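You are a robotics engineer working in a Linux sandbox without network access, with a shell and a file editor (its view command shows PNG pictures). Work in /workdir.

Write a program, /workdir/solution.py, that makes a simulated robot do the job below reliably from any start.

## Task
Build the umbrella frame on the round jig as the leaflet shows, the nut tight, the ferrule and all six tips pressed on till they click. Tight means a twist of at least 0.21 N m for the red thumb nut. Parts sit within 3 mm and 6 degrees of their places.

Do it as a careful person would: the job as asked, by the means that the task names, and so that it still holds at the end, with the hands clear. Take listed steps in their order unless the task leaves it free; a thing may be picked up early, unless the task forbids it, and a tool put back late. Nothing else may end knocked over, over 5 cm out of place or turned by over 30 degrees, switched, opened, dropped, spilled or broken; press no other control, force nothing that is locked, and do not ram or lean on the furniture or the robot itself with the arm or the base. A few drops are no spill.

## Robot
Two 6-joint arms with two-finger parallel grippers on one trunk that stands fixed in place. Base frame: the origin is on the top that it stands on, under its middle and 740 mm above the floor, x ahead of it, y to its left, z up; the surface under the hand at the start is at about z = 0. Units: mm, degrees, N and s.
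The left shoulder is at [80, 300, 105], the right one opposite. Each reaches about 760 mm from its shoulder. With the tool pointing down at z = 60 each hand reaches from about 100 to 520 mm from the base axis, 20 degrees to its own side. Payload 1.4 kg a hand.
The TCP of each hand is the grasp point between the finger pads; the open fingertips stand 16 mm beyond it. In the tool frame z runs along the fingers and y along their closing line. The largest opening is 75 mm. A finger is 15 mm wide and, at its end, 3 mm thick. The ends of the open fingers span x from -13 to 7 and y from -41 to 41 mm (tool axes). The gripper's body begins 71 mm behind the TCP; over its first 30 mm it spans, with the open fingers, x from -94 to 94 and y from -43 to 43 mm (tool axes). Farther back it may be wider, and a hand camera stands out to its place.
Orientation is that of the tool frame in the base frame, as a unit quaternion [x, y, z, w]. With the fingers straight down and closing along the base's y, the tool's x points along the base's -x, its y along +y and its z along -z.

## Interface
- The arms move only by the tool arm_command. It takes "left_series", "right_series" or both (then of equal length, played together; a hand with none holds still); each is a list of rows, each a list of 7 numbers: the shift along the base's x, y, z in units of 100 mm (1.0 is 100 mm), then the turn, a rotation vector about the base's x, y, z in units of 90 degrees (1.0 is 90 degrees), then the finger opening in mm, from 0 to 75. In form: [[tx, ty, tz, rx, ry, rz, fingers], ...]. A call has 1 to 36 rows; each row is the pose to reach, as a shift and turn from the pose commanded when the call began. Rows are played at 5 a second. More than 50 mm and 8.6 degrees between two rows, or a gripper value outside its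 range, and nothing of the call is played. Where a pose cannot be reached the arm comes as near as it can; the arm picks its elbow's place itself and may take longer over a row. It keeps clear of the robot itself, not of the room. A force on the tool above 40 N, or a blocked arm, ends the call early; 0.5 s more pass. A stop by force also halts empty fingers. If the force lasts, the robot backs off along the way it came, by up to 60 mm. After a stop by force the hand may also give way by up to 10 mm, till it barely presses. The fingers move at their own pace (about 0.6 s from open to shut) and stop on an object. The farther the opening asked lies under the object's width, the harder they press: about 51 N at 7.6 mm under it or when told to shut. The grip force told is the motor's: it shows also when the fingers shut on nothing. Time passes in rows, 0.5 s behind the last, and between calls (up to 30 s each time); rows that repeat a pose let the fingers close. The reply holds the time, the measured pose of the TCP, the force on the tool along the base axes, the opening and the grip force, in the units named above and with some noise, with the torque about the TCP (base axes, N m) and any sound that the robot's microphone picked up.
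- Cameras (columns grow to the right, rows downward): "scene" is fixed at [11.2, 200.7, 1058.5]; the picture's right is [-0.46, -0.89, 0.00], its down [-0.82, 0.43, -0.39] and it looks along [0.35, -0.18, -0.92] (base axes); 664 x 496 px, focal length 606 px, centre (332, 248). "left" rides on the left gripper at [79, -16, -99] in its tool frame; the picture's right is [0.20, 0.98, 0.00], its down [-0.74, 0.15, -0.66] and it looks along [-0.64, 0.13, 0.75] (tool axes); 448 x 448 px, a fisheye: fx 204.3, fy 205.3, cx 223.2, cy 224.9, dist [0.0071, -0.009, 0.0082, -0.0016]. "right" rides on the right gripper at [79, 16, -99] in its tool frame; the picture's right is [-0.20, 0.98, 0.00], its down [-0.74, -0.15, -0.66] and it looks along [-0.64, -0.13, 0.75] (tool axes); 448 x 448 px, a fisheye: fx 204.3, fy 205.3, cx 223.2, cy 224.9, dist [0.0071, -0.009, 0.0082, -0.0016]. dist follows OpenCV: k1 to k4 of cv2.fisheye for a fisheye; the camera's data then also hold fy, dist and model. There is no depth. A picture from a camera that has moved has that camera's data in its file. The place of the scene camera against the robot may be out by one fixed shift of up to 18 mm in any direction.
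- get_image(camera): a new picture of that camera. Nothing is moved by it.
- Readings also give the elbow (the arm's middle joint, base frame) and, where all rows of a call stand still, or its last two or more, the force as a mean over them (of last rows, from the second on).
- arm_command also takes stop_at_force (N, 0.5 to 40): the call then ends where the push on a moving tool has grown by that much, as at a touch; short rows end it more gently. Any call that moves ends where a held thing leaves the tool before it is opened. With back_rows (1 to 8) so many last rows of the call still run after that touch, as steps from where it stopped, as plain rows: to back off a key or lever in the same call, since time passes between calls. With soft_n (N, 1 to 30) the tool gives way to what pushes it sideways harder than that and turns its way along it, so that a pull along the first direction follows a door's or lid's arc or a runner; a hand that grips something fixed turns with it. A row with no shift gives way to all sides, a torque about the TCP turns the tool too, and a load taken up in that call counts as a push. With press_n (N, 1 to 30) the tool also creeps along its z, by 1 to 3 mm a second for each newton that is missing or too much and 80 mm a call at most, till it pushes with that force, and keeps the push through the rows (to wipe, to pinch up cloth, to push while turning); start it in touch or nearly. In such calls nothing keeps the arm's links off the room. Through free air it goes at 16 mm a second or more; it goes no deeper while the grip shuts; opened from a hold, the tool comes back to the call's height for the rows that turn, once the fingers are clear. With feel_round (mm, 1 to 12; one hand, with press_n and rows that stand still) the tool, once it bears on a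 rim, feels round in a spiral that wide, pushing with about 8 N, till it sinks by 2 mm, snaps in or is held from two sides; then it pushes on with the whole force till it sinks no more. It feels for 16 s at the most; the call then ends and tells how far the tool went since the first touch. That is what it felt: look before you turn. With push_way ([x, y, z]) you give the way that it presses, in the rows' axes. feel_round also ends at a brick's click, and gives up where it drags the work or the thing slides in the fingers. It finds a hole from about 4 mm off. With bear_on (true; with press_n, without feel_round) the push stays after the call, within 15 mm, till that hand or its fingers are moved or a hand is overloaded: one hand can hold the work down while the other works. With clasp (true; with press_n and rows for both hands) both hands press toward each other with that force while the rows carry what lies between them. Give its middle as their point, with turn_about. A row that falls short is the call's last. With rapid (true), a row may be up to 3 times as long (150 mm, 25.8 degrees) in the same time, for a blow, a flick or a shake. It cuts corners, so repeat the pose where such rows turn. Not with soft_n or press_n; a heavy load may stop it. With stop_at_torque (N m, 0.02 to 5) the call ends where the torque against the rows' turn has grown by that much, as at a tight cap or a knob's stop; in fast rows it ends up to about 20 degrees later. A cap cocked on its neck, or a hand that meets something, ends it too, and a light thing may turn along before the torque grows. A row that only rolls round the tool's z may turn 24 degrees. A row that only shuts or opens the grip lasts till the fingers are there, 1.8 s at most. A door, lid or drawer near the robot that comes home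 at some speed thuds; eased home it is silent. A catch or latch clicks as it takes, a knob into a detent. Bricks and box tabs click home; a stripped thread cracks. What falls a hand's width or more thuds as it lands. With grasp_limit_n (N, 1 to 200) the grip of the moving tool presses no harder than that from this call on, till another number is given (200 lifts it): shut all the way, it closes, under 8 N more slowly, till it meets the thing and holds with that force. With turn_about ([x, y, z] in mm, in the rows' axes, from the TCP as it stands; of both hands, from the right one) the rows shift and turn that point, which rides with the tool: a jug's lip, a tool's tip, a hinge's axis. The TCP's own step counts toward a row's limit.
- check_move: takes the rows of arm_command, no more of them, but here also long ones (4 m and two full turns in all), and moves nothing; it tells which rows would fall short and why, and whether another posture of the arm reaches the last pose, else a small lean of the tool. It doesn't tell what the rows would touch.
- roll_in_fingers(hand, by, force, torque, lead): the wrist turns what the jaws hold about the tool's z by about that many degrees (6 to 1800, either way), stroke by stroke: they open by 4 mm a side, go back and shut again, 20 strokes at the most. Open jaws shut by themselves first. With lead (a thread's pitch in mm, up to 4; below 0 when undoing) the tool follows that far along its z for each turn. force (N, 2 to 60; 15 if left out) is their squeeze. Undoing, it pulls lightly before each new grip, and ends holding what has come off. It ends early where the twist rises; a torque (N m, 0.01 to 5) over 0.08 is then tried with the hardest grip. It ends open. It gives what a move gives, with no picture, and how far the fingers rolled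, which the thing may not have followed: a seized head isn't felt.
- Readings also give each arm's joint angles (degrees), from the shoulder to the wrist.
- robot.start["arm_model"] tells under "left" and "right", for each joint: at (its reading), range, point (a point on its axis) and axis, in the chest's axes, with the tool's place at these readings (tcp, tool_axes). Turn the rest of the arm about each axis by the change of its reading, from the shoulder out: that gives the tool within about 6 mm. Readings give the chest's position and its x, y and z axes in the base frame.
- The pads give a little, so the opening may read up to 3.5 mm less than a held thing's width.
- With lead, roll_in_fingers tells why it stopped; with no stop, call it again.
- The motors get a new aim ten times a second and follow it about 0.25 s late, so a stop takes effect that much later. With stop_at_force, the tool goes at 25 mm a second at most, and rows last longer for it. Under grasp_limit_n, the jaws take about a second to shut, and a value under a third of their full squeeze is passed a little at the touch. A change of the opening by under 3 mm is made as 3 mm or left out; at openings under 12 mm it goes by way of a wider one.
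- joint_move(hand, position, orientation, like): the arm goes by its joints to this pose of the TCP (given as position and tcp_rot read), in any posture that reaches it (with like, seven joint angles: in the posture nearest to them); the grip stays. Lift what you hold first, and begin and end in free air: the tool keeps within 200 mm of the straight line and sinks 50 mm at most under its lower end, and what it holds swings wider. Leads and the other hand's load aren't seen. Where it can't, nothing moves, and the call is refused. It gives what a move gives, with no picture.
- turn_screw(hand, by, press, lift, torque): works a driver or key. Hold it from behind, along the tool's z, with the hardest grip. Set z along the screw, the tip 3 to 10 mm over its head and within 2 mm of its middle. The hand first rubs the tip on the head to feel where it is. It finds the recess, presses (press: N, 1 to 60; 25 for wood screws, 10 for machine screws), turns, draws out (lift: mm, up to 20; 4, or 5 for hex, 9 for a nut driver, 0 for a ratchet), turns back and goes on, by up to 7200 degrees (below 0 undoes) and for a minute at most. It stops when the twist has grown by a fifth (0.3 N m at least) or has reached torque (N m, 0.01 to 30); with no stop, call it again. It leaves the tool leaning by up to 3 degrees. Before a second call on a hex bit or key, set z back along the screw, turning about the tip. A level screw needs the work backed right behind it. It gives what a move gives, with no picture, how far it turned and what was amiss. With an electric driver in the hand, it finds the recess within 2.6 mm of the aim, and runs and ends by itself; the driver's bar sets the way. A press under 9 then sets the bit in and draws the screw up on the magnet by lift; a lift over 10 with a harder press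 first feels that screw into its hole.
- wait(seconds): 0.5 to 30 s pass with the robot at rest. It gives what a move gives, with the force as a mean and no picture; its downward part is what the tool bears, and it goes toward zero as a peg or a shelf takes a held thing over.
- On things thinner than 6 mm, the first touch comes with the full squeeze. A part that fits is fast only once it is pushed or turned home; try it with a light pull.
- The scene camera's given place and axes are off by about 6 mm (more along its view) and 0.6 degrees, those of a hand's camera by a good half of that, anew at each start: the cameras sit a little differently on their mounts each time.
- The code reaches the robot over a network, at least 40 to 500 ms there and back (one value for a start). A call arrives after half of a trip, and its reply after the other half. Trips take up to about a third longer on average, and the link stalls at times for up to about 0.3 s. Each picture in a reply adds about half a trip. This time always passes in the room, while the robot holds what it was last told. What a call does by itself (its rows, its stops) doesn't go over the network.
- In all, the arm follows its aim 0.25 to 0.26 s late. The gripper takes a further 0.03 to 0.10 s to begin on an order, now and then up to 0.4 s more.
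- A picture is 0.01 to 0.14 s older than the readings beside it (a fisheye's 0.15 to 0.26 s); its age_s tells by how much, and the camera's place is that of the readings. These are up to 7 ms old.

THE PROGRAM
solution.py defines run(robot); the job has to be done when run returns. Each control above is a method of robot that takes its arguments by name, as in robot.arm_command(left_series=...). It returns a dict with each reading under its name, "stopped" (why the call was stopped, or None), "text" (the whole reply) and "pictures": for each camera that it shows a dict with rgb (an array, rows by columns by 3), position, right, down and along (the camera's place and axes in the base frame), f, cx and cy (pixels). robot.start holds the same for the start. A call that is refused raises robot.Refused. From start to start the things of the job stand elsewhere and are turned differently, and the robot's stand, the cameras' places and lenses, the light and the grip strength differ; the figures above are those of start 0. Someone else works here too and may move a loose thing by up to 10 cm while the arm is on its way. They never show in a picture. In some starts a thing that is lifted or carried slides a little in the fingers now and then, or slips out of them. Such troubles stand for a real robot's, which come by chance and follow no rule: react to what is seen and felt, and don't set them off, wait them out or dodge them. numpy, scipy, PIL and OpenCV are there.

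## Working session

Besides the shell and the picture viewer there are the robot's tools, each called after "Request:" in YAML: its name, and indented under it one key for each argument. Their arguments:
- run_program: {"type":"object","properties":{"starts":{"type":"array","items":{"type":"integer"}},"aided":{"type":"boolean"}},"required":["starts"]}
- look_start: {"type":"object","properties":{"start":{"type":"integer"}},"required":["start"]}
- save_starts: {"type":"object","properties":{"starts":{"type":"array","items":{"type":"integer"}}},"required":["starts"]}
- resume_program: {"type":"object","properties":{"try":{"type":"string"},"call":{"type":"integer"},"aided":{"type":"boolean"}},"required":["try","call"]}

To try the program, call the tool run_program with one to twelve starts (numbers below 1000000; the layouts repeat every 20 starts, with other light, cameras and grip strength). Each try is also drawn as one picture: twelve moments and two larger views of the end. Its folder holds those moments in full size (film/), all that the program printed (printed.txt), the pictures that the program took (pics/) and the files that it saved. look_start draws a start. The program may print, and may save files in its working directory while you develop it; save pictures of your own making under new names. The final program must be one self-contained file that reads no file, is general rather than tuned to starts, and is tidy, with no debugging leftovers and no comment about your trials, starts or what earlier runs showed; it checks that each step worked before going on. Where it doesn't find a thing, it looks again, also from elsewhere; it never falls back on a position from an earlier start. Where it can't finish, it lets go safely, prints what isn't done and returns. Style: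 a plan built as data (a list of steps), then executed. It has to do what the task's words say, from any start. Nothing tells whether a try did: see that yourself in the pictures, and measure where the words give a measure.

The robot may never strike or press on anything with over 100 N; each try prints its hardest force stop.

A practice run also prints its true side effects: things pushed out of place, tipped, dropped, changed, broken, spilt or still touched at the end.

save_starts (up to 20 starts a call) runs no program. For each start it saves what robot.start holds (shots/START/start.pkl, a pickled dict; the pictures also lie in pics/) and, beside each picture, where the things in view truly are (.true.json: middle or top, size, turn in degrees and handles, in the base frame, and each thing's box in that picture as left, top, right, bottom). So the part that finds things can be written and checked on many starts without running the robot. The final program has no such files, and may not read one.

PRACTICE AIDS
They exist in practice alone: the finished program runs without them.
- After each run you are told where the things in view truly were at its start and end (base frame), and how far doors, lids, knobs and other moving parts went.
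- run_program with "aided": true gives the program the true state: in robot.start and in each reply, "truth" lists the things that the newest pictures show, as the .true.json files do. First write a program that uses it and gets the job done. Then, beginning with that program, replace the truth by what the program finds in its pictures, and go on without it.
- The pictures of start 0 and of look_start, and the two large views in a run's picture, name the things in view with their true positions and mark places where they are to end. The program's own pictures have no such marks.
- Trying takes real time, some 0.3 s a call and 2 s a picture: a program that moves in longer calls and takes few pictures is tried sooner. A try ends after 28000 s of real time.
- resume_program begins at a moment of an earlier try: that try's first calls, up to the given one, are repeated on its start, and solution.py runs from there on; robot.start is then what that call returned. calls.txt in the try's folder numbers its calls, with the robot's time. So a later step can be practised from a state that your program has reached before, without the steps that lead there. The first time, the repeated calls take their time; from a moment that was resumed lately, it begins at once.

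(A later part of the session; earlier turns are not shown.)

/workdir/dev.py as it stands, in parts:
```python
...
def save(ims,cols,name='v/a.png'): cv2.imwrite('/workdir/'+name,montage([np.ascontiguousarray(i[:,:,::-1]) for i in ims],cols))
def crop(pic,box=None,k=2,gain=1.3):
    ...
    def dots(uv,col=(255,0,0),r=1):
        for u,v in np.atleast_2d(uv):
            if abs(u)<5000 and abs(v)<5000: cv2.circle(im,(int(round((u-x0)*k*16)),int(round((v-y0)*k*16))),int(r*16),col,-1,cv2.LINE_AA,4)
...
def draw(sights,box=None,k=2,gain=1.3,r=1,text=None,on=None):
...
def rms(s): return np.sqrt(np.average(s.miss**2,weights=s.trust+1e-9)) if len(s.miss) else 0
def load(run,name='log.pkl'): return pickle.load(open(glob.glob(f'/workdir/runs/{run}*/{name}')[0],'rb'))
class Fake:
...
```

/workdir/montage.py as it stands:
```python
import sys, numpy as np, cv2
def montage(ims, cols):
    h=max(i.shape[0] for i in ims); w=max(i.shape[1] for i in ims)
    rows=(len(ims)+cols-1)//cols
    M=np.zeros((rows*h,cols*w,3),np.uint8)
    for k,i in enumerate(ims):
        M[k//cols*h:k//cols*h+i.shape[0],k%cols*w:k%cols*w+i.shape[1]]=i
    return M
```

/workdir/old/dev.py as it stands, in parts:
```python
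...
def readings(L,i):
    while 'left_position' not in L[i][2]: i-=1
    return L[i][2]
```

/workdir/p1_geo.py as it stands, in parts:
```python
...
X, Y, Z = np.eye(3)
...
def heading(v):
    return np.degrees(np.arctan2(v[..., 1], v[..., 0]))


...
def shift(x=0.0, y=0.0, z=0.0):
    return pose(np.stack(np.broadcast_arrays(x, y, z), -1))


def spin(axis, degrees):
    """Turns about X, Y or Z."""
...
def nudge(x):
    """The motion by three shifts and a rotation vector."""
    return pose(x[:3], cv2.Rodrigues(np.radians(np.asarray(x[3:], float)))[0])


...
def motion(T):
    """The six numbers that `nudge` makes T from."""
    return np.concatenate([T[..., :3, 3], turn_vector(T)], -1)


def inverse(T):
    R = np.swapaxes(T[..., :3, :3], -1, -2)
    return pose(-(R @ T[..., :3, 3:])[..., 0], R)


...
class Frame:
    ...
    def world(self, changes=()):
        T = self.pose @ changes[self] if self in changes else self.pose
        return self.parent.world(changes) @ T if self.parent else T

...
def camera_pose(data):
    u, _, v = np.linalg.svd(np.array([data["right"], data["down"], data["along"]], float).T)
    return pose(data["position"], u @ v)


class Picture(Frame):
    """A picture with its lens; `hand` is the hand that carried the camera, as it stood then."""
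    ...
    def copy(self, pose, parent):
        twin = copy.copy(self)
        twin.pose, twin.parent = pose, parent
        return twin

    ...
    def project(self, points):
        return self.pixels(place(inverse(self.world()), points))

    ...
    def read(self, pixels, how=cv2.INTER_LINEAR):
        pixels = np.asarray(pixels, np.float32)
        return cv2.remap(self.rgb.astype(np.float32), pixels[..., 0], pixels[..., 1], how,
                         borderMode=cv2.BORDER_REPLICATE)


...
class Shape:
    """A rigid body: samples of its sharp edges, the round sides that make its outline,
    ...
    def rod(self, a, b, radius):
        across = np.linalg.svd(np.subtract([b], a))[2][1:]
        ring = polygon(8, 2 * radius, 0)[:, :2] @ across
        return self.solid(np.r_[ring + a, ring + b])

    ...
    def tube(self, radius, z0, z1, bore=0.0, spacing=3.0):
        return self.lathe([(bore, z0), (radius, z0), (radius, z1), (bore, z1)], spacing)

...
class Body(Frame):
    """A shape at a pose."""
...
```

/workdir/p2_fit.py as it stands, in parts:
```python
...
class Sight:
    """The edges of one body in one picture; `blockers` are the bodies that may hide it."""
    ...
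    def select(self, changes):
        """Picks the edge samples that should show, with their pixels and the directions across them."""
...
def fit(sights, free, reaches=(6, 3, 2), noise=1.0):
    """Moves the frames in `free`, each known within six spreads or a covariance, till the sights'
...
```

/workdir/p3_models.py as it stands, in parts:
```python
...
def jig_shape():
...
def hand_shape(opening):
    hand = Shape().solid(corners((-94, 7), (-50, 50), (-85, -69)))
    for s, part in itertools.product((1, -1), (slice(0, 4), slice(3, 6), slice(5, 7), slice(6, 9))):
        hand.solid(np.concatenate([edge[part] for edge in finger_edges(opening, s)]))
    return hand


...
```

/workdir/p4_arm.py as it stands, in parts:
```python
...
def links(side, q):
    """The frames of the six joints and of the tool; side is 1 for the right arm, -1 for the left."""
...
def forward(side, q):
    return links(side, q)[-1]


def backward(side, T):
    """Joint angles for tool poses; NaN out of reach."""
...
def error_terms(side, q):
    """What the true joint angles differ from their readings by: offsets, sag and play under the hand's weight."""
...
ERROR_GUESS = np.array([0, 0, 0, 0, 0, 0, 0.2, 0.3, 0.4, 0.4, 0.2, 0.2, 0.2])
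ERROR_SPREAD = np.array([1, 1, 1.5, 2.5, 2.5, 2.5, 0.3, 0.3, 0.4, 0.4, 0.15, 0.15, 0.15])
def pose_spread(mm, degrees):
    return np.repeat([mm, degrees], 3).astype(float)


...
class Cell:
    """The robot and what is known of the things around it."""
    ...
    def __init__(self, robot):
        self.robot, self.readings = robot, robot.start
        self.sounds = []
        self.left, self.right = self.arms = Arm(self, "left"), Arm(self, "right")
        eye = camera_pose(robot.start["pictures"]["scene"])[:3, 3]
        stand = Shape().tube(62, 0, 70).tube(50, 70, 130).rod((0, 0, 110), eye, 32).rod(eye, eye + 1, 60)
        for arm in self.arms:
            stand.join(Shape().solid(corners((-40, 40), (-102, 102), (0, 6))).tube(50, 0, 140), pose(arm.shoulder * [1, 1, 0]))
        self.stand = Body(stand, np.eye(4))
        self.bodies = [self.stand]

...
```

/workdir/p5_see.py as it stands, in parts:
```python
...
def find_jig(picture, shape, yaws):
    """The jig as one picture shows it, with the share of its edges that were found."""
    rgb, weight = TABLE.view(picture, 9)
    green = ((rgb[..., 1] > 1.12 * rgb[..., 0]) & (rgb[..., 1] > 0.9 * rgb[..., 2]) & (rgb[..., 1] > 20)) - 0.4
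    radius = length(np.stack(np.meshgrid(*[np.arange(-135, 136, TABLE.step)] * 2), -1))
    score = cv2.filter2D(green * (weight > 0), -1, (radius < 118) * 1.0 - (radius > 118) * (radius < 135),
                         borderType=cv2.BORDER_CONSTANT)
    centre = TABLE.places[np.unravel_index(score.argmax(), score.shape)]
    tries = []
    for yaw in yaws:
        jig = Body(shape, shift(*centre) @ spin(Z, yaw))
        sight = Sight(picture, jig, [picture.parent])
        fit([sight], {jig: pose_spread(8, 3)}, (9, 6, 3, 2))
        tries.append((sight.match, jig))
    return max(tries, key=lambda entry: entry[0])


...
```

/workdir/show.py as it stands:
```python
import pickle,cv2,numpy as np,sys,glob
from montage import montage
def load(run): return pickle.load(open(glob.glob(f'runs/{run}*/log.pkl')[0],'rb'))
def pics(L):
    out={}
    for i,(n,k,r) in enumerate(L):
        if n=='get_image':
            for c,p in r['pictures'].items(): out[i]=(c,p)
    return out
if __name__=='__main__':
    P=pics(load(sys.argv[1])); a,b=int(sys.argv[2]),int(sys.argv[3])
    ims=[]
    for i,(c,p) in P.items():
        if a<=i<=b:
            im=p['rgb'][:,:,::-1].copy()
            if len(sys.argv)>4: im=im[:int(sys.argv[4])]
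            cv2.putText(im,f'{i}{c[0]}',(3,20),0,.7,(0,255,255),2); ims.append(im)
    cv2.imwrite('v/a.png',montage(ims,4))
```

```bash
cd /workdir; export OMP_NUM_THREADS=1; python3 - <<'E'
s=open('/workdir/p4_arm.py').read()
s=s.replace('''        eye = camera_pose(robot.start["pictures"]["scene"])[:3, 3]
        stand = Shape().tube(62, 0, 70).tube(50, 70, 130).rod((0, 0, 110), eye, 32).rod(eye, eye + 1, 60)
''','''        stand = Shape().tube(56, 0, 60).tube(50, 60, 115).rod((0, 0, 110), (-250, 0, 700), 30)
''')
open('/workdir/p4_arm.py','w').write(s)
E
cat >> dev.py <<'E'
def survey_data(run):
    d=load(run,'survey.pkl'); n=int(glob.glob(f'/workdir/runs/{run}*')[0].split('start')[1])%20
    c=Cell(Fake(n)); shots=[]
    for p in d['pics']:
        a=getattr(c,p['arm']); pic=Picture(p,p['mount'],Body(hand_shape(75),p['tool'])); shots.append((a,p['q'],pic))
    return c,d['jig'],shots
E
rm -f v/a.png; timeout 200 python3 - <<'E'
from dev import *
ims=[]
for n in (1,8,12,4):
    c=Cell(Fake(n)); d=c.readings['pictures']['scene']; p=Picture(d,camera_pose(d)); im,dots=crop(p,(0,0,664,496),.8,1)
    dots(p.project(c.stand.shape.points),r=1.5); dots(p.project(np.linspace((0,0,110),(-250,0,700),40)),(0,255,0),1.5); ims.append(im)
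c,J,shots=survey_data('009_start9'); jig=Body(jig_shape(),J)
for i in (0,1,2,5,11,14):
    p=shots[i][2]; ims.append(draw([Sight(p,jig,[p.parent])],(0,0,448,330),1.19,text=i))
save(ims,4)
E
```

```text
(no output)
```

View /workdir/v/a.png

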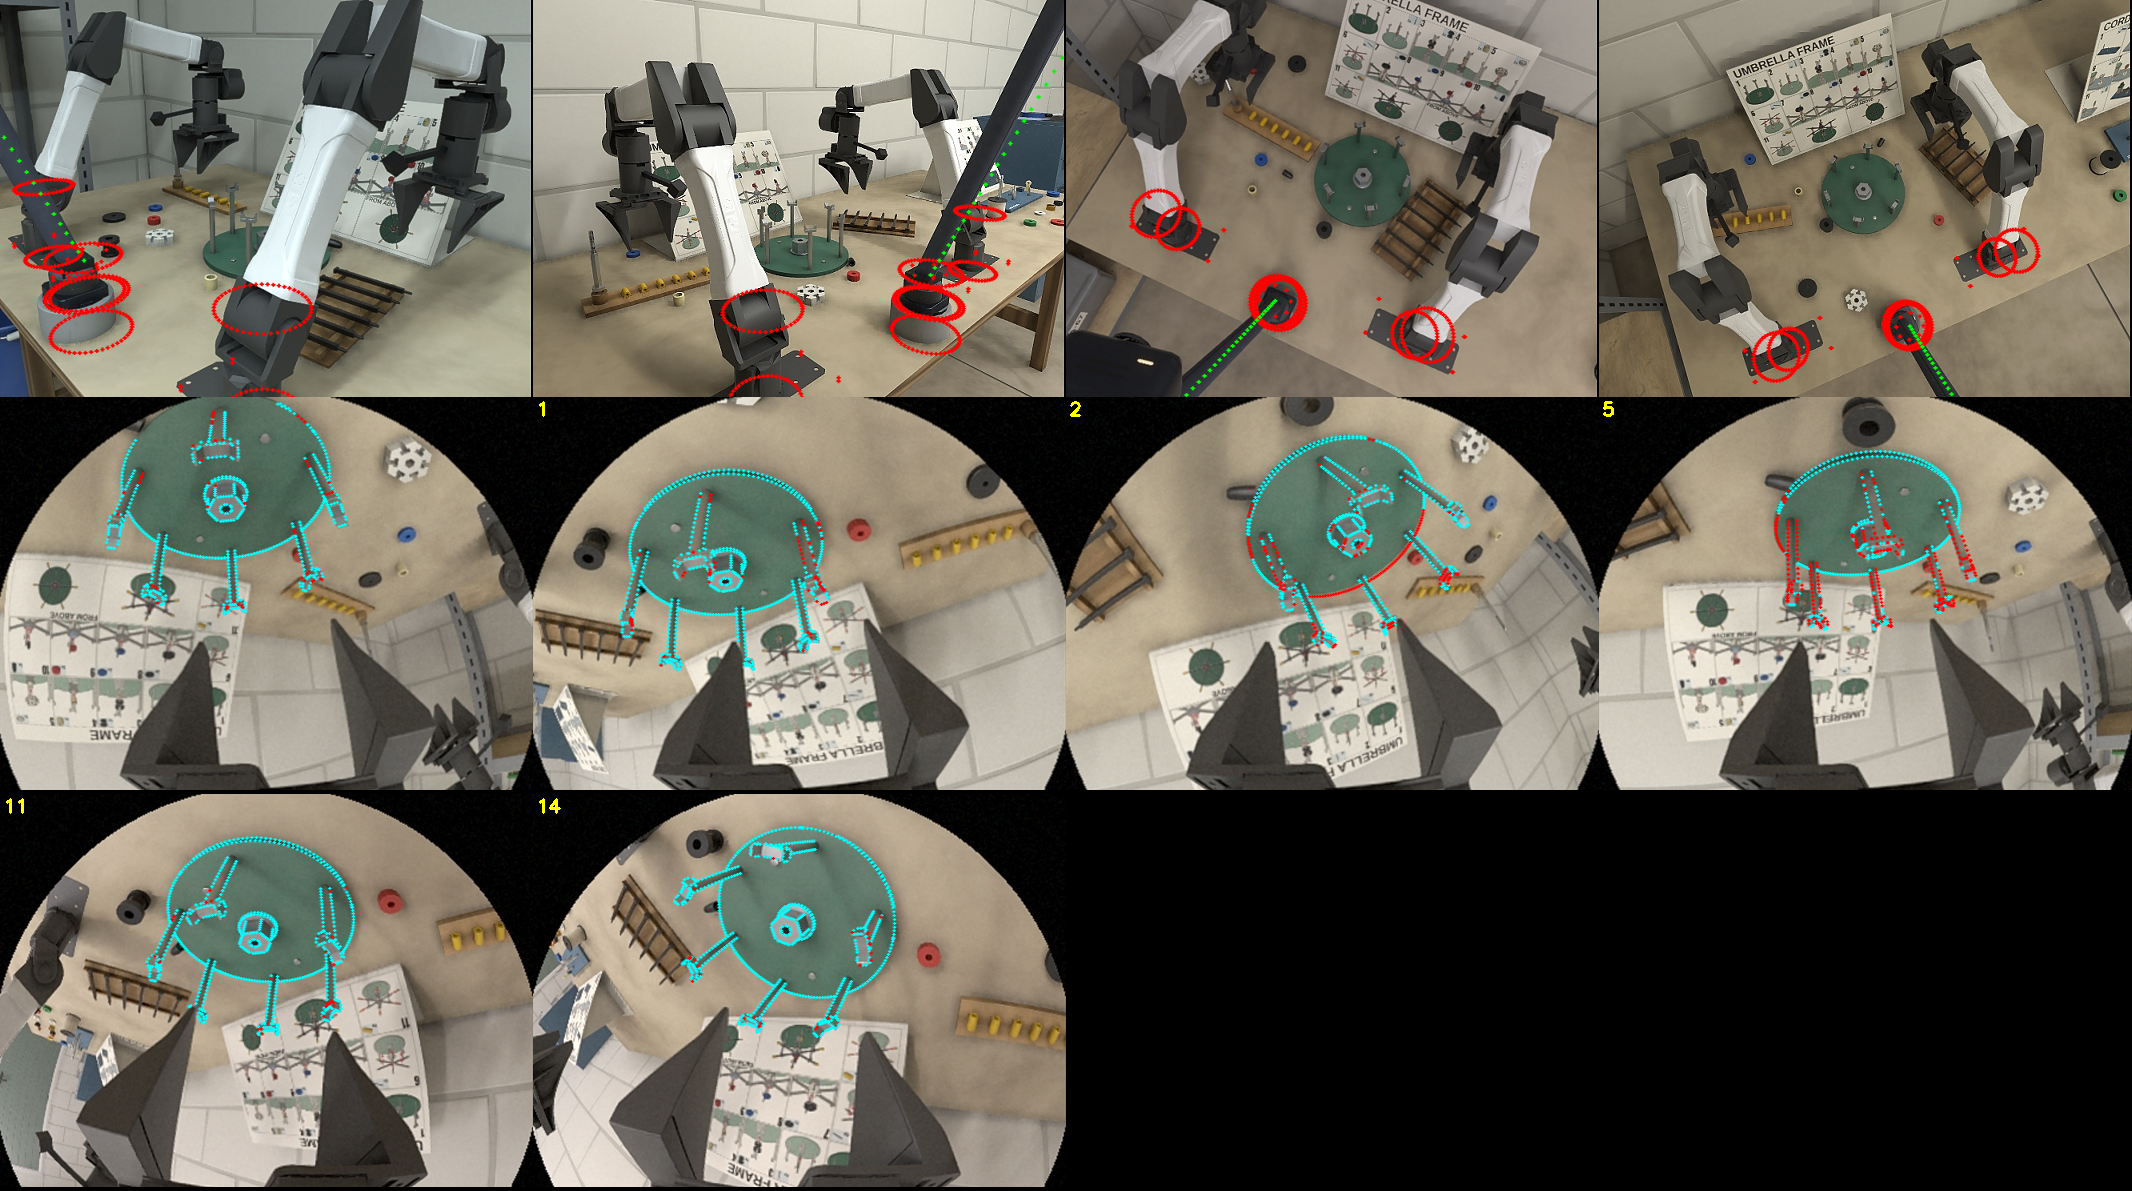

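```bash
cd /workdir; export OMP_NUM_THREADS=1; cat > c1.py <<'E'
from dev import *
from p5_see import *
import p5_see
S=jig_shape(); out={}
for run in ('009_start9','009_start5','009_start16'):
    c,J,shots=survey_data(run); res=[]; samples=[]
    for i,(a,q,p) in enumerate(shots):
        cal=Body(S,J.copy()); s=Sight(p,cal,[p.parent]); 
        if s.select({})<250: continue
        fit([s],{cal:pose_spread(5,1)},(5,3,2,2))
        if s.match>.75: samples.append((a.name,q,inverse(p.world())@cal.pose,i,s.match,rms(s),p.pose))
        if i%11<6:
            u=p.copy(a.mount,Body(hand_shape(75),forward(a.side,q+error_terms(a.side,q)@a.errors)))
            m,j=find_jig(u,S,[25,30,35]); res.append(m)
    print(run,np.array(res),len(samples)); out[run]=(J,samples)
pickle.dump(out,open('c1.pkl','wb'))
E
sed -i 's/fit(\[sight\], {jig: pose_spread(8, 3)}, (9, 6, 3, 2))/fit([sight], {jig: pose_spread(12, 3)}, (15, 11, 8, 5, 3, 2))/' p5_see.py; python3 c1.py
cat > c2.py <<'E'
from dev import *
D=pickle.load(open('c1.pkl','rb'))
def model(run,extra,show=False):
    J,samples=D[run]; data=[]
    for h,side in (('left',-1),('right',1)):
        own=[s for s in samples if s[0]==h]; q=np.array([s[1] for s in own])
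        data.append((side,q,error_terms(side,q),inverse(np.array([s[2] for s in own])),own[0][6]))
    n=13+6+9
    def res(x,raw=False):
        T=J@shift(x[0],x[1],x[4]*('z' in extra))@spin(Z,x[2]); out=[]
        for y,(side,q,terms,cams,mount) in zip(x[5:].reshape(2,n),data):
            cams=cams.copy(); cams[:,:3,3]*=1+x[3]/100*('scale' in extra)
            qq=q+terms@(ERROR_GUESS+y[:13]*ERROR_SPREAD)+('gain' in extra)*y[19:25]*(q-[30,10,80,70,90,0])*.01
            tools=('base' in extra)*shift(*y[25:28]*2)@forward(side,qq) if 'base' in extra else forward(side,qq)
            out.append(motion(inverse(T@cams)@tools@mount@nudge(y[13:19]*pose_spread(3 if 'mount' in extra else .4,.25))))
        o=np.concatenate(out)
        return o if raw else np.r_[(o/pose_spread(.7,.15)).ravel(),x[3:]*.7]
    r=least_squares(res,np.zeros(5+2*n),loss='soft_l1',f_scale=2); o=res(r.x,True)
    print(run,extra,o.std(0),r.x[:5])
    if show:
        for y in r.x[5:].reshape(2,n): print('    ',ERROR_GUESS+y[:13]*ERROR_SPREAD,y[13:])
        if show>1: print(np.c_[o,np.r_[data[0][1],data[1][1]].round()])
for run in D:
    for e in ((),('scale',),('scale','z'),('scale','mount'),('scale','gain'),('scale','base')): model(run,e,(e==('scale',))*(1+(run=='009_start5')))
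E
python3 c2.py
```

```text
009_start9 [0.6  0.94 0.95 0.93 0.94 0.92 0.95 0.94 0.96 0.97 0.96 0.95] 17
009_start5 [0.92 0.95 0.95 0.93 0.95 0.93 0.92 0.9  0.93 0.93 0.93 0.94] 17
009_start16 [0.94 0.95 0.96 0.94 0.92 0.64 0.95 0.96 0.96 0.95 0.93 0.95] 18
009_start9 () [0.63 1.22 0.44 0.21 0.25 0.32] [ 1.07 -2.87  0.33  0.   -0.  ]
009_start9 ('scale',) [0.63 1.18 0.48 0.21 0.25 0.32] [ 0.79 -2.88  0.31 -0.13  0.  ]
     [-1.06  0.17 -0.38 -1.33  0.58  2.4   0.02  0.38  0.5   0.08  0.2   0.07  0.18] [-0.08  0.32  0.69  0.17  0.14  0.04  0.   -0.   -0.    0.    0.    0.   -0.   -0.   -0.  ]
     [ 0.78 -0.57 -1.02 -3.5  -0.6  -0.39  0.77  0.33  0.2  -0.11  0.25 -0.1   0.35] [-0.58  0.15 -1.2  -0.    0.48  1.52  0.    0.    0.    0.    0.    0.    0.    0.    0.  ]
009_start9 ('scale', 'z') [0.63 1.18 0.48 0.21 0.25 0.32] [ 0.8  -2.89  0.31 -0.13 -0.12]
009_start9 ('scale', 'mount') [0.62 1.2  0.46 0.21 0.24 0.32] [ 0.56 -3.12  0.29 -0.08  0.  ]
009_start9 ('scale', 'gain') [0.6  1.16 0.44 0.21 0.23 0.33] [ 0.37 -3.19  0.28 -0.24  0.  ]
009_start9 ('scale', 'base') [0.63 1.19 0.46 0.21 0.25 0.32] [ 0.37 -3.15  0.19 -0.15 -0.  ]
009_start5 () [0.52 1.7  1.01 0.16 0.28 0.35] [-0.04 -1.27 -0.05  0.   -0.  ]
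009_start5 ('scale',) [0.49 1.66 1.07 0.16 0.28 0.35] [-0.35 -1.29 -0.06 -0.11  0.  ]
     [ 0.24  0.6  -0.78 -1.34 -0.99 -1.31  0.01  0.43  0.5  -0.2   0.2   0.05  0.05] [-0.36  0.58  0.16  0.47 -0.23  0.42  0.   -0.   -0.   -0.    0.   -0.    0.   -0.    0.  ]
     [ 0.   -0.23 -0.28 -0.17  1.93 -1.38  0.31  0.22  0.21  0.11  0.2  -0.17  0.23] [ 0.15  0.47 -0.75  0.09  0.31 -0.1   0.    0.    0.    0.    0.    0.    0.    0.    0.  ]
[[ -0.16  -0.27   0.03  -0.01  -0.     0.01  49.     2.    86.    61.    90.    -0.  ]
 [ -0.62  -2.96  -0.61  -0.17  -0.09   0.03  35.    26.    61.    78.    63.   -61.  ]
 [ -0.29   0.65  -0.51  -0.13   0.15  -0.23  63.     1.    97.    49.   107.    -6.  ]
 [  0.64  -1.5    0.57   0.1    0.12   0.12  32.    37.    43.    81.    74.    13.  ]
 [ -0.03   3.8    0.02   0.21  -0.21  -0.3   63.    29.    57.    80.   126.    69.  ]
 [  0.08   0.     0.4    0.16   0.27  -0.21  49.    -8.   106.    44.    90.    -0.  ]
 [  0.76   3.16  -2.89  -0.08  -0.67   0.12  71.   -11.   102.    82.    91.     2.  ]
 [ -0.04  -1.37   2.81  -0.08   0.11   0.82  27.     1.    90.    82.    96.    40.  ]
 [  0.06  -0.19   0.16  -0.05  -0.08   0.07  42.   -15.   101.    63.    90.    -0.  ]
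 [  0.27   1.38  -0.04   0.13   0.14   0.07  60.    14.    77.    82.   119.    77.  ]
 [ -0.13  -1.11   0.63   0.08  -0.1   -0.03  22.    -3.    97.    63.    70.     1.  ]
 [ -0.27   0.04  -0.27  -0.17   0.01  -0.04  58.    23.    66.    82.   110.    -3.  ]
 [  0.39  -1.93   0.31  -0.08   0.14   0.14  30.    16.    76.    82.    76.   -70.  ]
 [  1.22   0.97  -0.14   0.1   -0.17   0.08  40.   -25.   117.    50.    89.    -1.  ]
 [ -0.63  -0.02  -1.03  -0.46   0.68   0.21  70.   -11.   103.    80.    88.     0.  ]
 [ -0.66   0.79   0.51   0.16  -0.4   -1.04 -23.   -12.   104.    80.    87.    -9.  ]
 [ -0.15  -0.63   0.2    0.09   0.    -0.19  27.     3.    91.    79.    89.    10.  ]]
009_start5 ('scale', 'z') [0.48 1.68 0.99 0.16 0.28 0.35] [ 0.03 -1.42 -0.08 -0.01 -2.01]
009_start5 ('scale', 'mount') [0.53 1.67 1.03 0.16 0.28 0.35] [-0.2  -1.31 -0.06  0.    0.  ]
009_start5 ('scale', 'gain') [0.51 1.61 1.05 0.15 0.27 0.36] [ 0.17 -1.3  -0.05 -0.   -0.  ]
009_start5 ('scale', 'base') [0.51 1.79 0.59 0.15 0.29 0.32] [ 0.29 -0.15 -0.15 -0.3   0.  ]
009_start16 () [1.42 1.34 1.18 0.17 0.19 0.29] [-0.61  0.61 -0.16 -0.    0.  ]
009_start16 ('scale',) [1.29 1.24 1.3  0.17 0.19 0.3 ] [-1.34  0.68 -0.18 -0.27 -0.  ]
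     [-0.49 -0.49  0.07 -1.94  1.68 -0.68  0.25  0.18  0.47  0.16  0.19  0.09  0.19] [ 0.09 -0.01  0.26  0.26  0.06 -0.09  0.    0.   -0.    0.   -0.   -0.    0.    0.   -0.  ]
     [ 0.6  -1.   -0.79 -3.5  -1.25  0.36  0.92  0.35  0.25 -0.07 -0.37 -0.08  0.29] [ 1.11  0.86 -0.16  0.48  0.88 -1.04  0.    0.    0.    0.    0.    0.    0.    0.    0.  ]
009_start16 ('scale', 'z') [1.25 1.24 1.31 0.17 0.19 0.3 ] [-1.39  0.74 -0.18 -0.28  0.43]
009_start16 ('scale', 'mount') [1.23 1.22 1.29 0.17 0.19 0.3 ] [-1.78  0.66 -0.23 -0.31  0.  ]
009_start16 ('scale', 'gain') [0.77 1.18 1.17 0.16 0.22 0.26] [-0.85  0.86 -0.19  0.02 -0.  ]
009_start16 ('scale', 'base') [1.25 1.28 1.26 0.17 0.2  0.29] [-1.8   1.14 -0.27 -0.45 -0.  ]
```

```bash
cd /workdir; export OMP_NUM_THREADS=1; cat > c2.py <<'E'
from dev import *
D=pickle.load(open('c1.pkl','rb'))
for k in D: D[k]=(D[k][0],[s for s in D[k][1] if s[3]%11<6])
O=pickle.load(open('old/kin1.pkl','rb'))
for run in ('008_start0','008_start18'):
    S=[]
    for h,side in (('left',-1),('right',1)):
        for r in O[run,h][:35]:
            if r['m']>.8:
                T=r['T'].copy(); T[:3,3]*=1.024; S.append((h,backward(side,r['tool']),T,0,0,0,inverse(r['tool'])@r['given']))
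    W=r['given']@T; D[run]=(shift(*W[:2,3])@spin(Z,heading(W[:,0])),S)
def model(run,extra,show=False):
    J,samples=D[run]; data=[]
    for h,side in (('left',-1),('right',1)):
        own=[s for s in samples if s[0]==h]; q=np.array([s[1] for s in own])
        data.append((side,q,error_terms(side,q),inverse(np.array([s[2] for s in own])),own[0][6]))
    n=13+6+12
    def res(x,raw=False):
        T=J@shift(x[0],x[1],x[4]*('z' in extra))@spin(Z,x[2]); out=[]
        for y,(side,q,terms,cams,mount) in zip(x[5:].reshape(2,n),data):
            cams=cams.copy(); cams[:,:3,3]*=1+x[3]/100*('scale' in extra)
            qq=q+terms@(ERROR_GUESS+y[:13]*ERROR_SPREAD)
            F=links(side,qq); tools=F[-1]
            if 'wrist' in extra: tools=F[4]@nudge(y[25:31]*pose_spread(3,1))@inverse(F[4])@tools
            if 'base' in extra: B=shift(60,-300*side); tools=B@nudge(y[19:25]*pose_spread(3,1))@inverse(B)@tools
            out.append(motion(inverse(T@cams)@tools@nudge(y[13:19]*pose_spread(3 if 'mount' in extra or '008' in run else .4,2 if 'rot' in extra else .25))@mount))
        o=np.concatenate(out)
        return o if raw else np.r_[(o/pose_spread(.7,.15)).ravel(),x[3:]*.7]
    r=least_squares(res,np.zeros(5+2*n),loss='soft_l1',f_scale=2); o=res(r.x,True)
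    print(run,extra,o.std(0),r.x[:5],r.nfev)
    if show:
        for y in r.x[5:].reshape(2,n): print('    ',ERROR_GUESS+y[:13]*ERROR_SPREAD,'\n       ',y[13:])
        if show>1: print(np.c_[o,np.r_[data[0][1],data[1][1]].round()])
for run in D:
    for e in ((),('mount',),('mount','rot'),('wrist',),('base',)): model(run,e,0)
E
python3 c2.py
```

```text
009_start9 () [0.35 1.14 0.29 0.1  0.18 0.09] [ 0.96 -2.06  0.42 -0.    0.  ] 16
009_start9 ('mount',) [0.3  1.12 0.26 0.1  0.17 0.09] [-0.01 -2.49  0.35 -0.    0.  ] 13
009_start9 ('mount', 'rot') [0.3  1.12 0.26 0.09 0.17 0.08] [ 0.04 -2.53  0.38  0.   -0.  ] 16
009_start9 ('wrist',) [0.42 0.36 0.22 0.08 0.16 0.08] [-1.71 -1.23  0.4   0.    0.  ] 17
009_start9 ('base',) [0.32 0.25 0.18 0.05 0.1  0.07] [-5.31 -2.28  0.16 -0.   -0.  ] 13
009_start5 () [0.3  1.61 0.37 0.12 0.16 0.11] [-0.45  0.08 -0.02 -0.    0.  ] 11
009_start5 ('mount',) [0.3  1.54 0.42 0.12 0.16 0.11] [-1.14  0.09 -0.09  0.    0.  ] 12
009_start5 ('mount', 'rot') [0.3  1.54 0.42 0.12 0.16 0.11] [-1.16  0.09 -0.1  -0.   -0.  ] 14
009_start5 ('wrist',) [0.54 0.33 0.35 0.08 0.14 0.08] [-2.18  0.17 -0.14 -0.    0.  ] 13
009_start5 ('base',) [0.33 0.34 0.25 0.05 0.06 0.07] [-5.39  0.97 -0.13 -0.    0.  ] 11
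009_start16 () [0.38 1.18 0.4  0.09 0.11 0.11] [-1.42  0.02 -0.05 -0.    0.  ] 14
009_start16 ('mount',) [0.39 1.15 0.39 0.09 0.11 0.12] [-2.36  0.16 -0.12 -0.    0.  ] 12
009_start16 ('mount', 'rot') [0.38 1.15 0.39 0.09 0.11 0.11] [-2.36  0.18 -0.11  0.    0.  ] 16
009_start16 ('wrist',) [0.49 0.45 0.35 0.06 0.09 0.11] [-2.44 -1.07 -0.23 -0.   -0.  ] 15
009_start16 ('base',) [0.48 0.29 0.27 0.04 0.1  0.07] [-5.56 -0.4  -0.3   0.   -0.  ] 13
008_start0 () [0.66 1.26 0.63 0.13 0.13 0.15] [ 0.74 -5.38  1.21 -0.    0.  ] 13
008_start0 ('mount',) [0.66 1.26 0.63 0.13 0.13 0.15] [ 0.74 -5.38  1.21 -0.    0.  ] 13
008_start0 ('mount', 'rot') [0.66 1.26 0.64 0.13 0.13 0.15] [ 0.74 -5.38  1.22  0.   -0.  ] 11
008_start0 ('wrist',) [0.43 0.62 0.53 0.11 0.12 0.12] [-0.63 -5.31  1.2   0.    0.  ] 18
008_start0 ('base',) [0.42 0.46 0.48 0.09 0.1  0.07] [-4.52 -3.54  1.18  0.   -0.  ] 11
008_start18 () [0.5  0.56 0.47 0.1  0.1  0.11] [ -7.69 -12.64  -1.8   -0.    -0.  ] 10
008_start18 ('mount',) [0.5  0.56 0.47 0.1  0.1  0.11] [ -7.69 -12.64  -1.8   -0.    -0.  ] 10
008_start18 ('mount', 'rot') [0.5  0.56 0.47 0.1  0.1  0.11] [ -7.69 -12.64  -1.8   -0.     0.  ] 14
008_start18 ('wrist',) [0.46 0.49 0.5  0.1  0.1  0.11] [ -8.27 -12.66  -1.82   0.     0.  ] 10
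008_start18 ('base',) [0.4  0.47 0.47 0.09 0.1  0.1 ] [ -9.06 -11.59  -1.71  -0.     0.  ] 16
```

```bash
cd /workdir; export OMP_NUM_THREADS=1; sed -i '$d' c2.py; echo "    model(run,('base',),1)" >> c2.py; python3 c2.py; python3 - <<'E'
import pickle
for n in (0,5,9,16,18):
    d=pickle.load(open(f'/workdir/shots/{n}/start.pkl','rb')); m=d['arm_model']
    print(n,d['chest position'],d['chest axes'],[m[h]['joints'][0] if 'joints' in m[h] else list(m[h].items())[:2] for h in('left',)])
print(m['left'])
E
```

```text
009_start9 ('base',) [0.32 0.25 0.18 0.05 0.1  0.07] [-5.31 -2.28  0.16 -0.   -0.  ] 13
     [-0.37 -0.22 -0.67 -1.21 -0.27  2.86  0.33  0.33  0.63  0.22  0.2   0.02  0.27] 
        [-0.21  0.43  0.02 -0.38  0.3  -0.31  0.19  0.91 -0.23  0.6  -0.81  0.37  0.   -0.   -0.    0.    0.   -0.  ]
     [ 0.3  -0.07 -1.03 -2.96 -1.2  -0.06  0.7   0.26  0.28  0.33  0.19  0.09  0.35] 
        [ 0.8  -0.78 -0.68 -1.68 -0.02  0.36 -0.19 -0.91 -0.52 -0.06 -1.15  0.3   0.    0.    0.    0.    0.    0.  ]
009_start5 ('base',) [0.33 0.34 0.25 0.05 0.06 0.07] [-5.39  0.97 -0.13 -0.    0.  ] 11
     [-0.    0.03  0.07 -1.58 -2.1  -1.27  0.48  0.25  0.45  0.3   0.19  0.06  0.24] 
        [ 0.54  1.18 -0.48  0.84  0.38 -0.48  0.    0.33  0.45  0.52 -1.4   0.   -0.   -0.    0.   -0.    0.   -0.  ]
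     [ 0.   -0.2   0.11 -0.23  1.27 -1.19  0.49  0.32  0.57  0.26  0.2   0.07  0.24] 
        [ 0.13 -0.37 -0.3  -0.28 -0.05  0.13 -0.   -0.33  0.16 -0.03 -1.14  0.    0.    0.    0.    0.    0.    0.  ]
009_start16 ('base',) [0.48 0.29 0.27 0.04 0.1  0.07] [-5.56 -0.4  -0.3   0.   -0.  ] 13
     [-0.24 -0.18 -0.22 -1.87  1.   -0.42  0.3   0.16  0.57  0.37  0.19  0.09  0.22] 
        [ 0.8   0.61 -0.17  0.39 -0.11 -0.27  0.11  0.1   0.36  0.45 -0.77  0.24 -0.   -0.   -0.    0.   -0.    0.  ]
     [ 0.13 -0.06 -0.68 -3.82 -1.52 -0.11  0.42  0.37  0.35  0.28  0.19  0.12  0.29] 
        [ 0.86  0.37 -0.37 -0.44  0.65 -0.18 -0.11 -0.1  -0.08  0.1  -0.9   0.13  0.    0.    0.    0.    0.    0.  ]
008_start0 ('base',) [0.42 0.46 0.48 0.09 0.1  0.07] [-4.52 -3.54  1.18  0.   -0.  ] 11
     [-0.03 -0.12  0.28  0.31 -0.47 -2.38  0.32  0.22  0.37  0.78  0.18  0.11  0.22] 
        [ 1.66 -0.19 -0.33 -0.31 -1.73  0.1   0.02  0.17  0.04  0.13 -0.98  0.03  0.   -0.    0.    0.   -0.    0.  ]
     [ 0.05 -0.09  0.42  0.17 -0.09 -1.15  0.34  0.11  0.39  0.44  0.2   0.16  0.26] 
        [ 0.1  -0.46  1.64 -0.19 -1.77 -0.02 -0.02 -0.17 -0.18  0.02 -1.03  0.05  0.    0.    0.    0.    0.    0.  ]
008_start18 ('base',) [0.4  0.47 0.47 0.09 0.1  0.1 ] [ -9.06 -11.59  -1.71  -0.     0.  ] 16
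     [ 0.18 -0.04 -0.72  1.   -0.06  0.45  0.24  0.08  0.66  0.38  0.2   0.07  0.19] 
        [-0.69  0.73  0.74 -0.47  1.37 -0.06 -0.02  0.14 -0.53  0.03 -0.37 -0.18 -0.    0.   -0.    0.   -0.   -0.  ]
     [ 0.1  -0.63  0.11  1.15  1.74  1.3   0.31  0.1   0.48  0.38  0.2   0.08  0.12] 
        [ 0.57 -0.4  -0.27 -0.7  -2.3   0.08  0.02 -0.14 -0.12  0.1  -0.27  0.1   0.    0.    0.    0.    0.    0.  ]
0 [-0.1, 0.2, 105.1] [[1.0, 0.0, 0.0], [0.0, 1.0, 0.0], [0.0, 0.0, 1.0]] [[('at', [0.4, 25.52, 0.0, 76.36, 78.71, 90.12, 0.38]), ('range', [[-148.0, 173.0], [-88.0, 118.0], [0.0, 0.0], [2.0, 175.0], [-88.0, 88.0], [2.0, 178.0], [-118.0, 118.0]])]]
5 [-0.0, 0.1, 105.1] [[1.0, 0.0, 0.0], [0.0, 1.0, 0.0], [0.0, 0.0, 1.0]] [[('at', [0.39, 26.22, 0.0, 71.4, 83.95, 89.77, 0.41]), ('range', [[-148.0, 173.0], [-88.0, 118.0], [0.0, 0.0], [2.0, 175.0], [-88.0, 88.0], [2.0, 178.0], [-118.0, 118.0]])]]
9 [-0.2, -0.1, 105.0] [[1.0, 0.0, 0.0], [0.0, 1.0, 0.0], [0.0, 0.0, 1.0]] [[('at', [0.4, 25.95, 0.0, 74.64, 80.96, 89.74, 0.39]), ('range', [[-148.0, 173.0], [-88.0, 118.0], [0.0, 0.0], [2.0, 175.0], [-88.0, 88.0], [2.0, 178.0], [-118.0, 118.0]])]]
16 [-0.1, -0.0, 104.9] [[1.0, 0.0, 0.0], [0.0, 1.0, 0.0], [0.0, 0.0, 1.0]] [[('at', [0.37, 25.91, 0.0, 74.59, 81.14, 89.77, 0.48]), ('range', [[-148.0, 173.0], [-88.0, 118.0], [0.0, 0.0], [2.0, 175.0], [-88.0, 88.0], [2.0, 178.0], [-118.0, 118.0]])]]
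18 [-0.1, 0.1, 105.0] [[1.0, 0.0, 0.0], [0.0, 1.0, 0.0], [0.0, 0.0, 1.0]] [[('at', [0.43, 25.76, 0.0, 76.64, 79.04, 89.74, 0.4]), ('range', [[-148.0, 173.0], [-88.0, 118.0], [0.0, 0.0], [2.0, 175.0], [-88.0, 88.0], [2.0, 178.0], [-118.0, 118.0]])]]
{'at': [0.43, 25.76, 0.0, 76.64, 79.04, 89.74, 0.4], 'range': [[-148.0, 173.0], [-88.0, 118.0], [0.0, 0.0], [2.0, 175.0], [-88.0, 88.0], [2.0, 178.0], [-118.0, 118.0]], 'point': [[60.0, 300.0, -40.9], [80.0, 299.8, 0.0], [80.0, 299.8, 0.0], [194.7, 299.0, 237.8], [446.9, 297.1, 243.8], [484.5, 296.8, 168.9], [444.1, 297.0, 134.6]], 'axis': [[0.0, 0.0, -1.0], [0.0075, 1.0, 0.0], [0.0, 0.0, 0.0], [0.0075, 1.0, 0.0], [0.0075, 1.0, 0.0], [0.9997, -0.0075, -0.0249], [0.025, 0.0043, 0.9997]], 'slides': [False, False, False, False, False, False, False], 'tcp': [396.9, 296.4, 4.7], 'tool_axes': [[-0.9997, 0.0005, 0.025], [0.0004, 1.0, -0.0043], [-0.025, -0.0043, -0.9997]]}
```

```bash
cd /workdir; export OMP_NUM_THREADS=1; python3 - <<'E'
s=open('c2.py').read()
s=s.replace("            out.append(motion(","""            if 'trunk' in extra: B=shift(0,0,105); tools=B@nudge(x[5:][19:25]*pose_spread(.1,1))@inverse(B)@tools
            for k in range(5):
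                if f'j{k+1}' in extra: tools=F[k]@nudge(y[25:31]*pose_spread(.1,1))@inverse(F[k])@tools
            out.append(motion(""").replace("print(run,extra,o.std(0),r.x[:5],r.nfev)","Y=r.x[5:].reshape(2,n); print(run,extra,'%.1f'%r.cost,o.std(0),Y[:,22:25].ravel() if extra in(('base',),('trunk',)) else Y[:,28:31].ravel())")
s=s[:s.rindex("    model(run")]+"    for e in ((),('base',),('trunk',),('j1',),('j2',),('j3',),('j4',),('j5',)): model(run,e)\n"
open('c2.py','w').write(s)
E
python3 c2.py
```

```text
009_start9 () 30.9 [0.35 1.14 0.29 0.1  0.18 0.09] [-0.  0.  0.  0.  0.  0.]
009_start9 ('base',) 11.7 [0.32 0.25 0.18 0.05 0.1  0.07] [ 0.6  -0.81  0.37 -0.06 -1.15  0.3 ]
009_start9 ('trunk',) 15.9 [0.41 0.43 0.21 0.04 0.1  0.11] [-0.01 -1.02  0.    0.    0.    0.  ]
009_start9 ('j1',) 27.3 [0.39 1.16 0.3  0.08 0.12 0.09] [ 0.35 -0.16  0.62 -0.54 -0.5   0.31]
009_start9 ('j2',) 29.2 [0.34 1.11 0.28 0.08 0.16 0.11] [-0.14 -0.15  0.27 -0.09 -0.34 -0.36]
009_start9 ('j3',) 28.6 [0.37 1.11 0.31 0.11 0.14 0.09] [ 0.34 -0.14  0.13 -0.4  -0.39 -0.25]
009_start9 ('j4',) 28.2 [0.29 1.13 0.31 0.05 0.16 0.11] [ 0.64 -0.17  0.25 -0.21 -0.44 -0.57]
009_start9 ('j5',) 29.2 [0.32 1.12 0.28 0.1  0.17 0.1 ] [0.08 0.05 0.32 0.08 0.4  0.03]
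009_start5 () 38.8 [0.3  1.61 0.37 0.12 0.16 0.11] [ 0.  0. -0.  0.  0.  0.]
009_start5 ('base',) 9.6 [0.33 0.34 0.25 0.05 0.06 0.07] [ 0.52 -1.4   0.   -0.03 -1.14  0.  ]
009_start5 ('trunk',) 10.0 [0.32 0.41 0.3  0.05 0.06 0.08] [ 0.27 -1.43 -0.    0.    0.    0.  ]
009_start5 ('j1',) 35.1 [0.33 1.61 0.43 0.11 0.09 0.11] [ 0.71 -0.02  0.05 -0.44 -0.39  0.02]
009_start5 ('j2',) 38.0 [0.26 1.6  0.39 0.12 0.15 0.11] [-0.14  0.27 -0.16 -0.12 -0.23 -0.21]
009_start5 ('j3',) 36.7 [0.33 1.6  0.34 0.13 0.11 0.11] [ 0.33 -0.24  0.1  -0.36 -0.19 -0.19]
009_start5 ('j4',) 35.9 [0.3  1.59 0.52 0.08 0.13 0.1 ] [-0.61 -0.16  0.29 -0.44 -0.01 -0.48]
009_start5 ('j5',) 37.8 [0.29 1.58 0.37 0.12 0.15 0.12] [-0.13  0.09 -0.19 -0.27  0.27  0.17]
009_start16 () 27.8 [0.38 1.18 0.4  0.09 0.11 0.11] [ 0.  0. -0.  0.  0.  0.]
009_start16 ('base',) 11.5 [0.48 0.29 0.27 0.04 0.1  0.07] [ 0.45 -0.77  0.24  0.1  -0.9   0.13]
009_start16 ('trunk',) 11.7 [0.51 0.28 0.28 0.04 0.1  0.07] [ 0.15 -0.94 -0.    0.    0.    0.  ]
009_start16 ('j1',) 26.7 [0.38 1.19 0.39 0.08 0.1  0.12] [ 0.19 -0.08  0.27 -0.31 -0.36  0.23]
009_start16 ('j2',) 27.0 [0.41 1.15 0.4  0.08 0.11 0.11] [-0.11  0.11  0.21 -0.19 -0.24 -0.23]
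009_start16 ('j3',) 27.5 [0.4  1.17 0.4  0.09 0.11 0.11] [ 0.12 -0.11  0.1  -0.07 -0.44 -0.03]
009_start16 ('j4',) 26.1 [0.39 1.17 0.41 0.07 0.09 0.12] [ 0.2  -0.22  0.15 -0.   -0.49 -0.44]
009_start16 ('j5',) 26.4 [0.36 1.16 0.37 0.09 0.1  0.12] [ 0.24  0.01 -0.08  0.16  0.37  0.01]
008_start0 () 142.8 [0.66 1.26 0.63 0.13 0.13 0.15] [ 0. -0. -0.  0.  0.  0.]
008_start0 ('base',) 51.2 [0.42 0.46 0.48 0.09 0.1  0.07] [ 0.13 -0.98  0.03  0.02 -1.03  0.05]
008_start0 ('trunk',) 52.4 [0.39 0.49 0.5  0.09 0.1  0.07] [ 0.07 -1.   -0.    0.    0.    0.  ]
008_start0 ('j1',) 123.7 [0.53 1.15 0.76 0.12 0.12 0.13] [ 0.47 -0.25  0.15 -0.7  -0.08 -0.13]
008_start0 ('j2',) 134.2 [0.58 1.21 0.64 0.12 0.15 0.14] [ 0.14 -0.05  0.03 -0.44  0.04  0.38]
008_start0 ('j3',) 137.0 [0.66 1.23 0.62 0.13 0.12 0.15] [ 0.32 -0.05 -0.08  0.52  0.03  0.27]
008_start0 ('j4',) 131.5 [0.56 1.19 0.71 0.12 0.13 0.14] [-0.66  0.03  0.07  2.45  0.    0.2 ]
008_start0 ('j5',) 133.0 [0.57 1.08 0.6  0.12 0.12 0.14] [ 0.03 -0.19 -0.37 -0.07 -0.15  0.19]
008_start18 () 78.9 [0.5  0.56 0.47 0.1  0.1  0.11] [-0.  0. -0.  0.  0.  0.]
008_start18 ('base',) 67.3 [0.4  0.47 0.47 0.09 0.1  0.1 ] [ 0.03 -0.37 -0.18  0.1  -0.27  0.1 ]
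008_start18 ('trunk',) 71.8 [0.44 0.48 0.5  0.09 0.11 0.1 ] [ 0.05 -0.25  0.    0.    0.    0.  ]
008_start18 ('j1',) 78.5 [0.48 0.57 0.47 0.1  0.1  0.11] [ 0.03  0.2  -0.18 -0.09 -0.25  0.  ]
008_start18 ('j2',) 77.5 [0.49 0.57 0.45 0.1  0.11 0.1 ] [ 0.07 -0.12  0.17 -0.08 -0.41  0.05]
008_start18 ('j3',) 78.5 [0.5  0.57 0.46 0.1  0.1  0.1 ] [-0.1  -0.04  0.03 -0.01  0.1  -0.07]
008_start18 ('j4',) 78.6 [0.49 0.57 0.47 0.1  0.1  0.11] [ 0.08  0.08  0.09  0.15  0.13 -0.01]
008_start18 ('j5',) 77.5 [0.49 0.56 0.47 0.1  0.1  0.1 ] [ 0.02  0.04  0.04 -0.25  0.18 -0.16]
```

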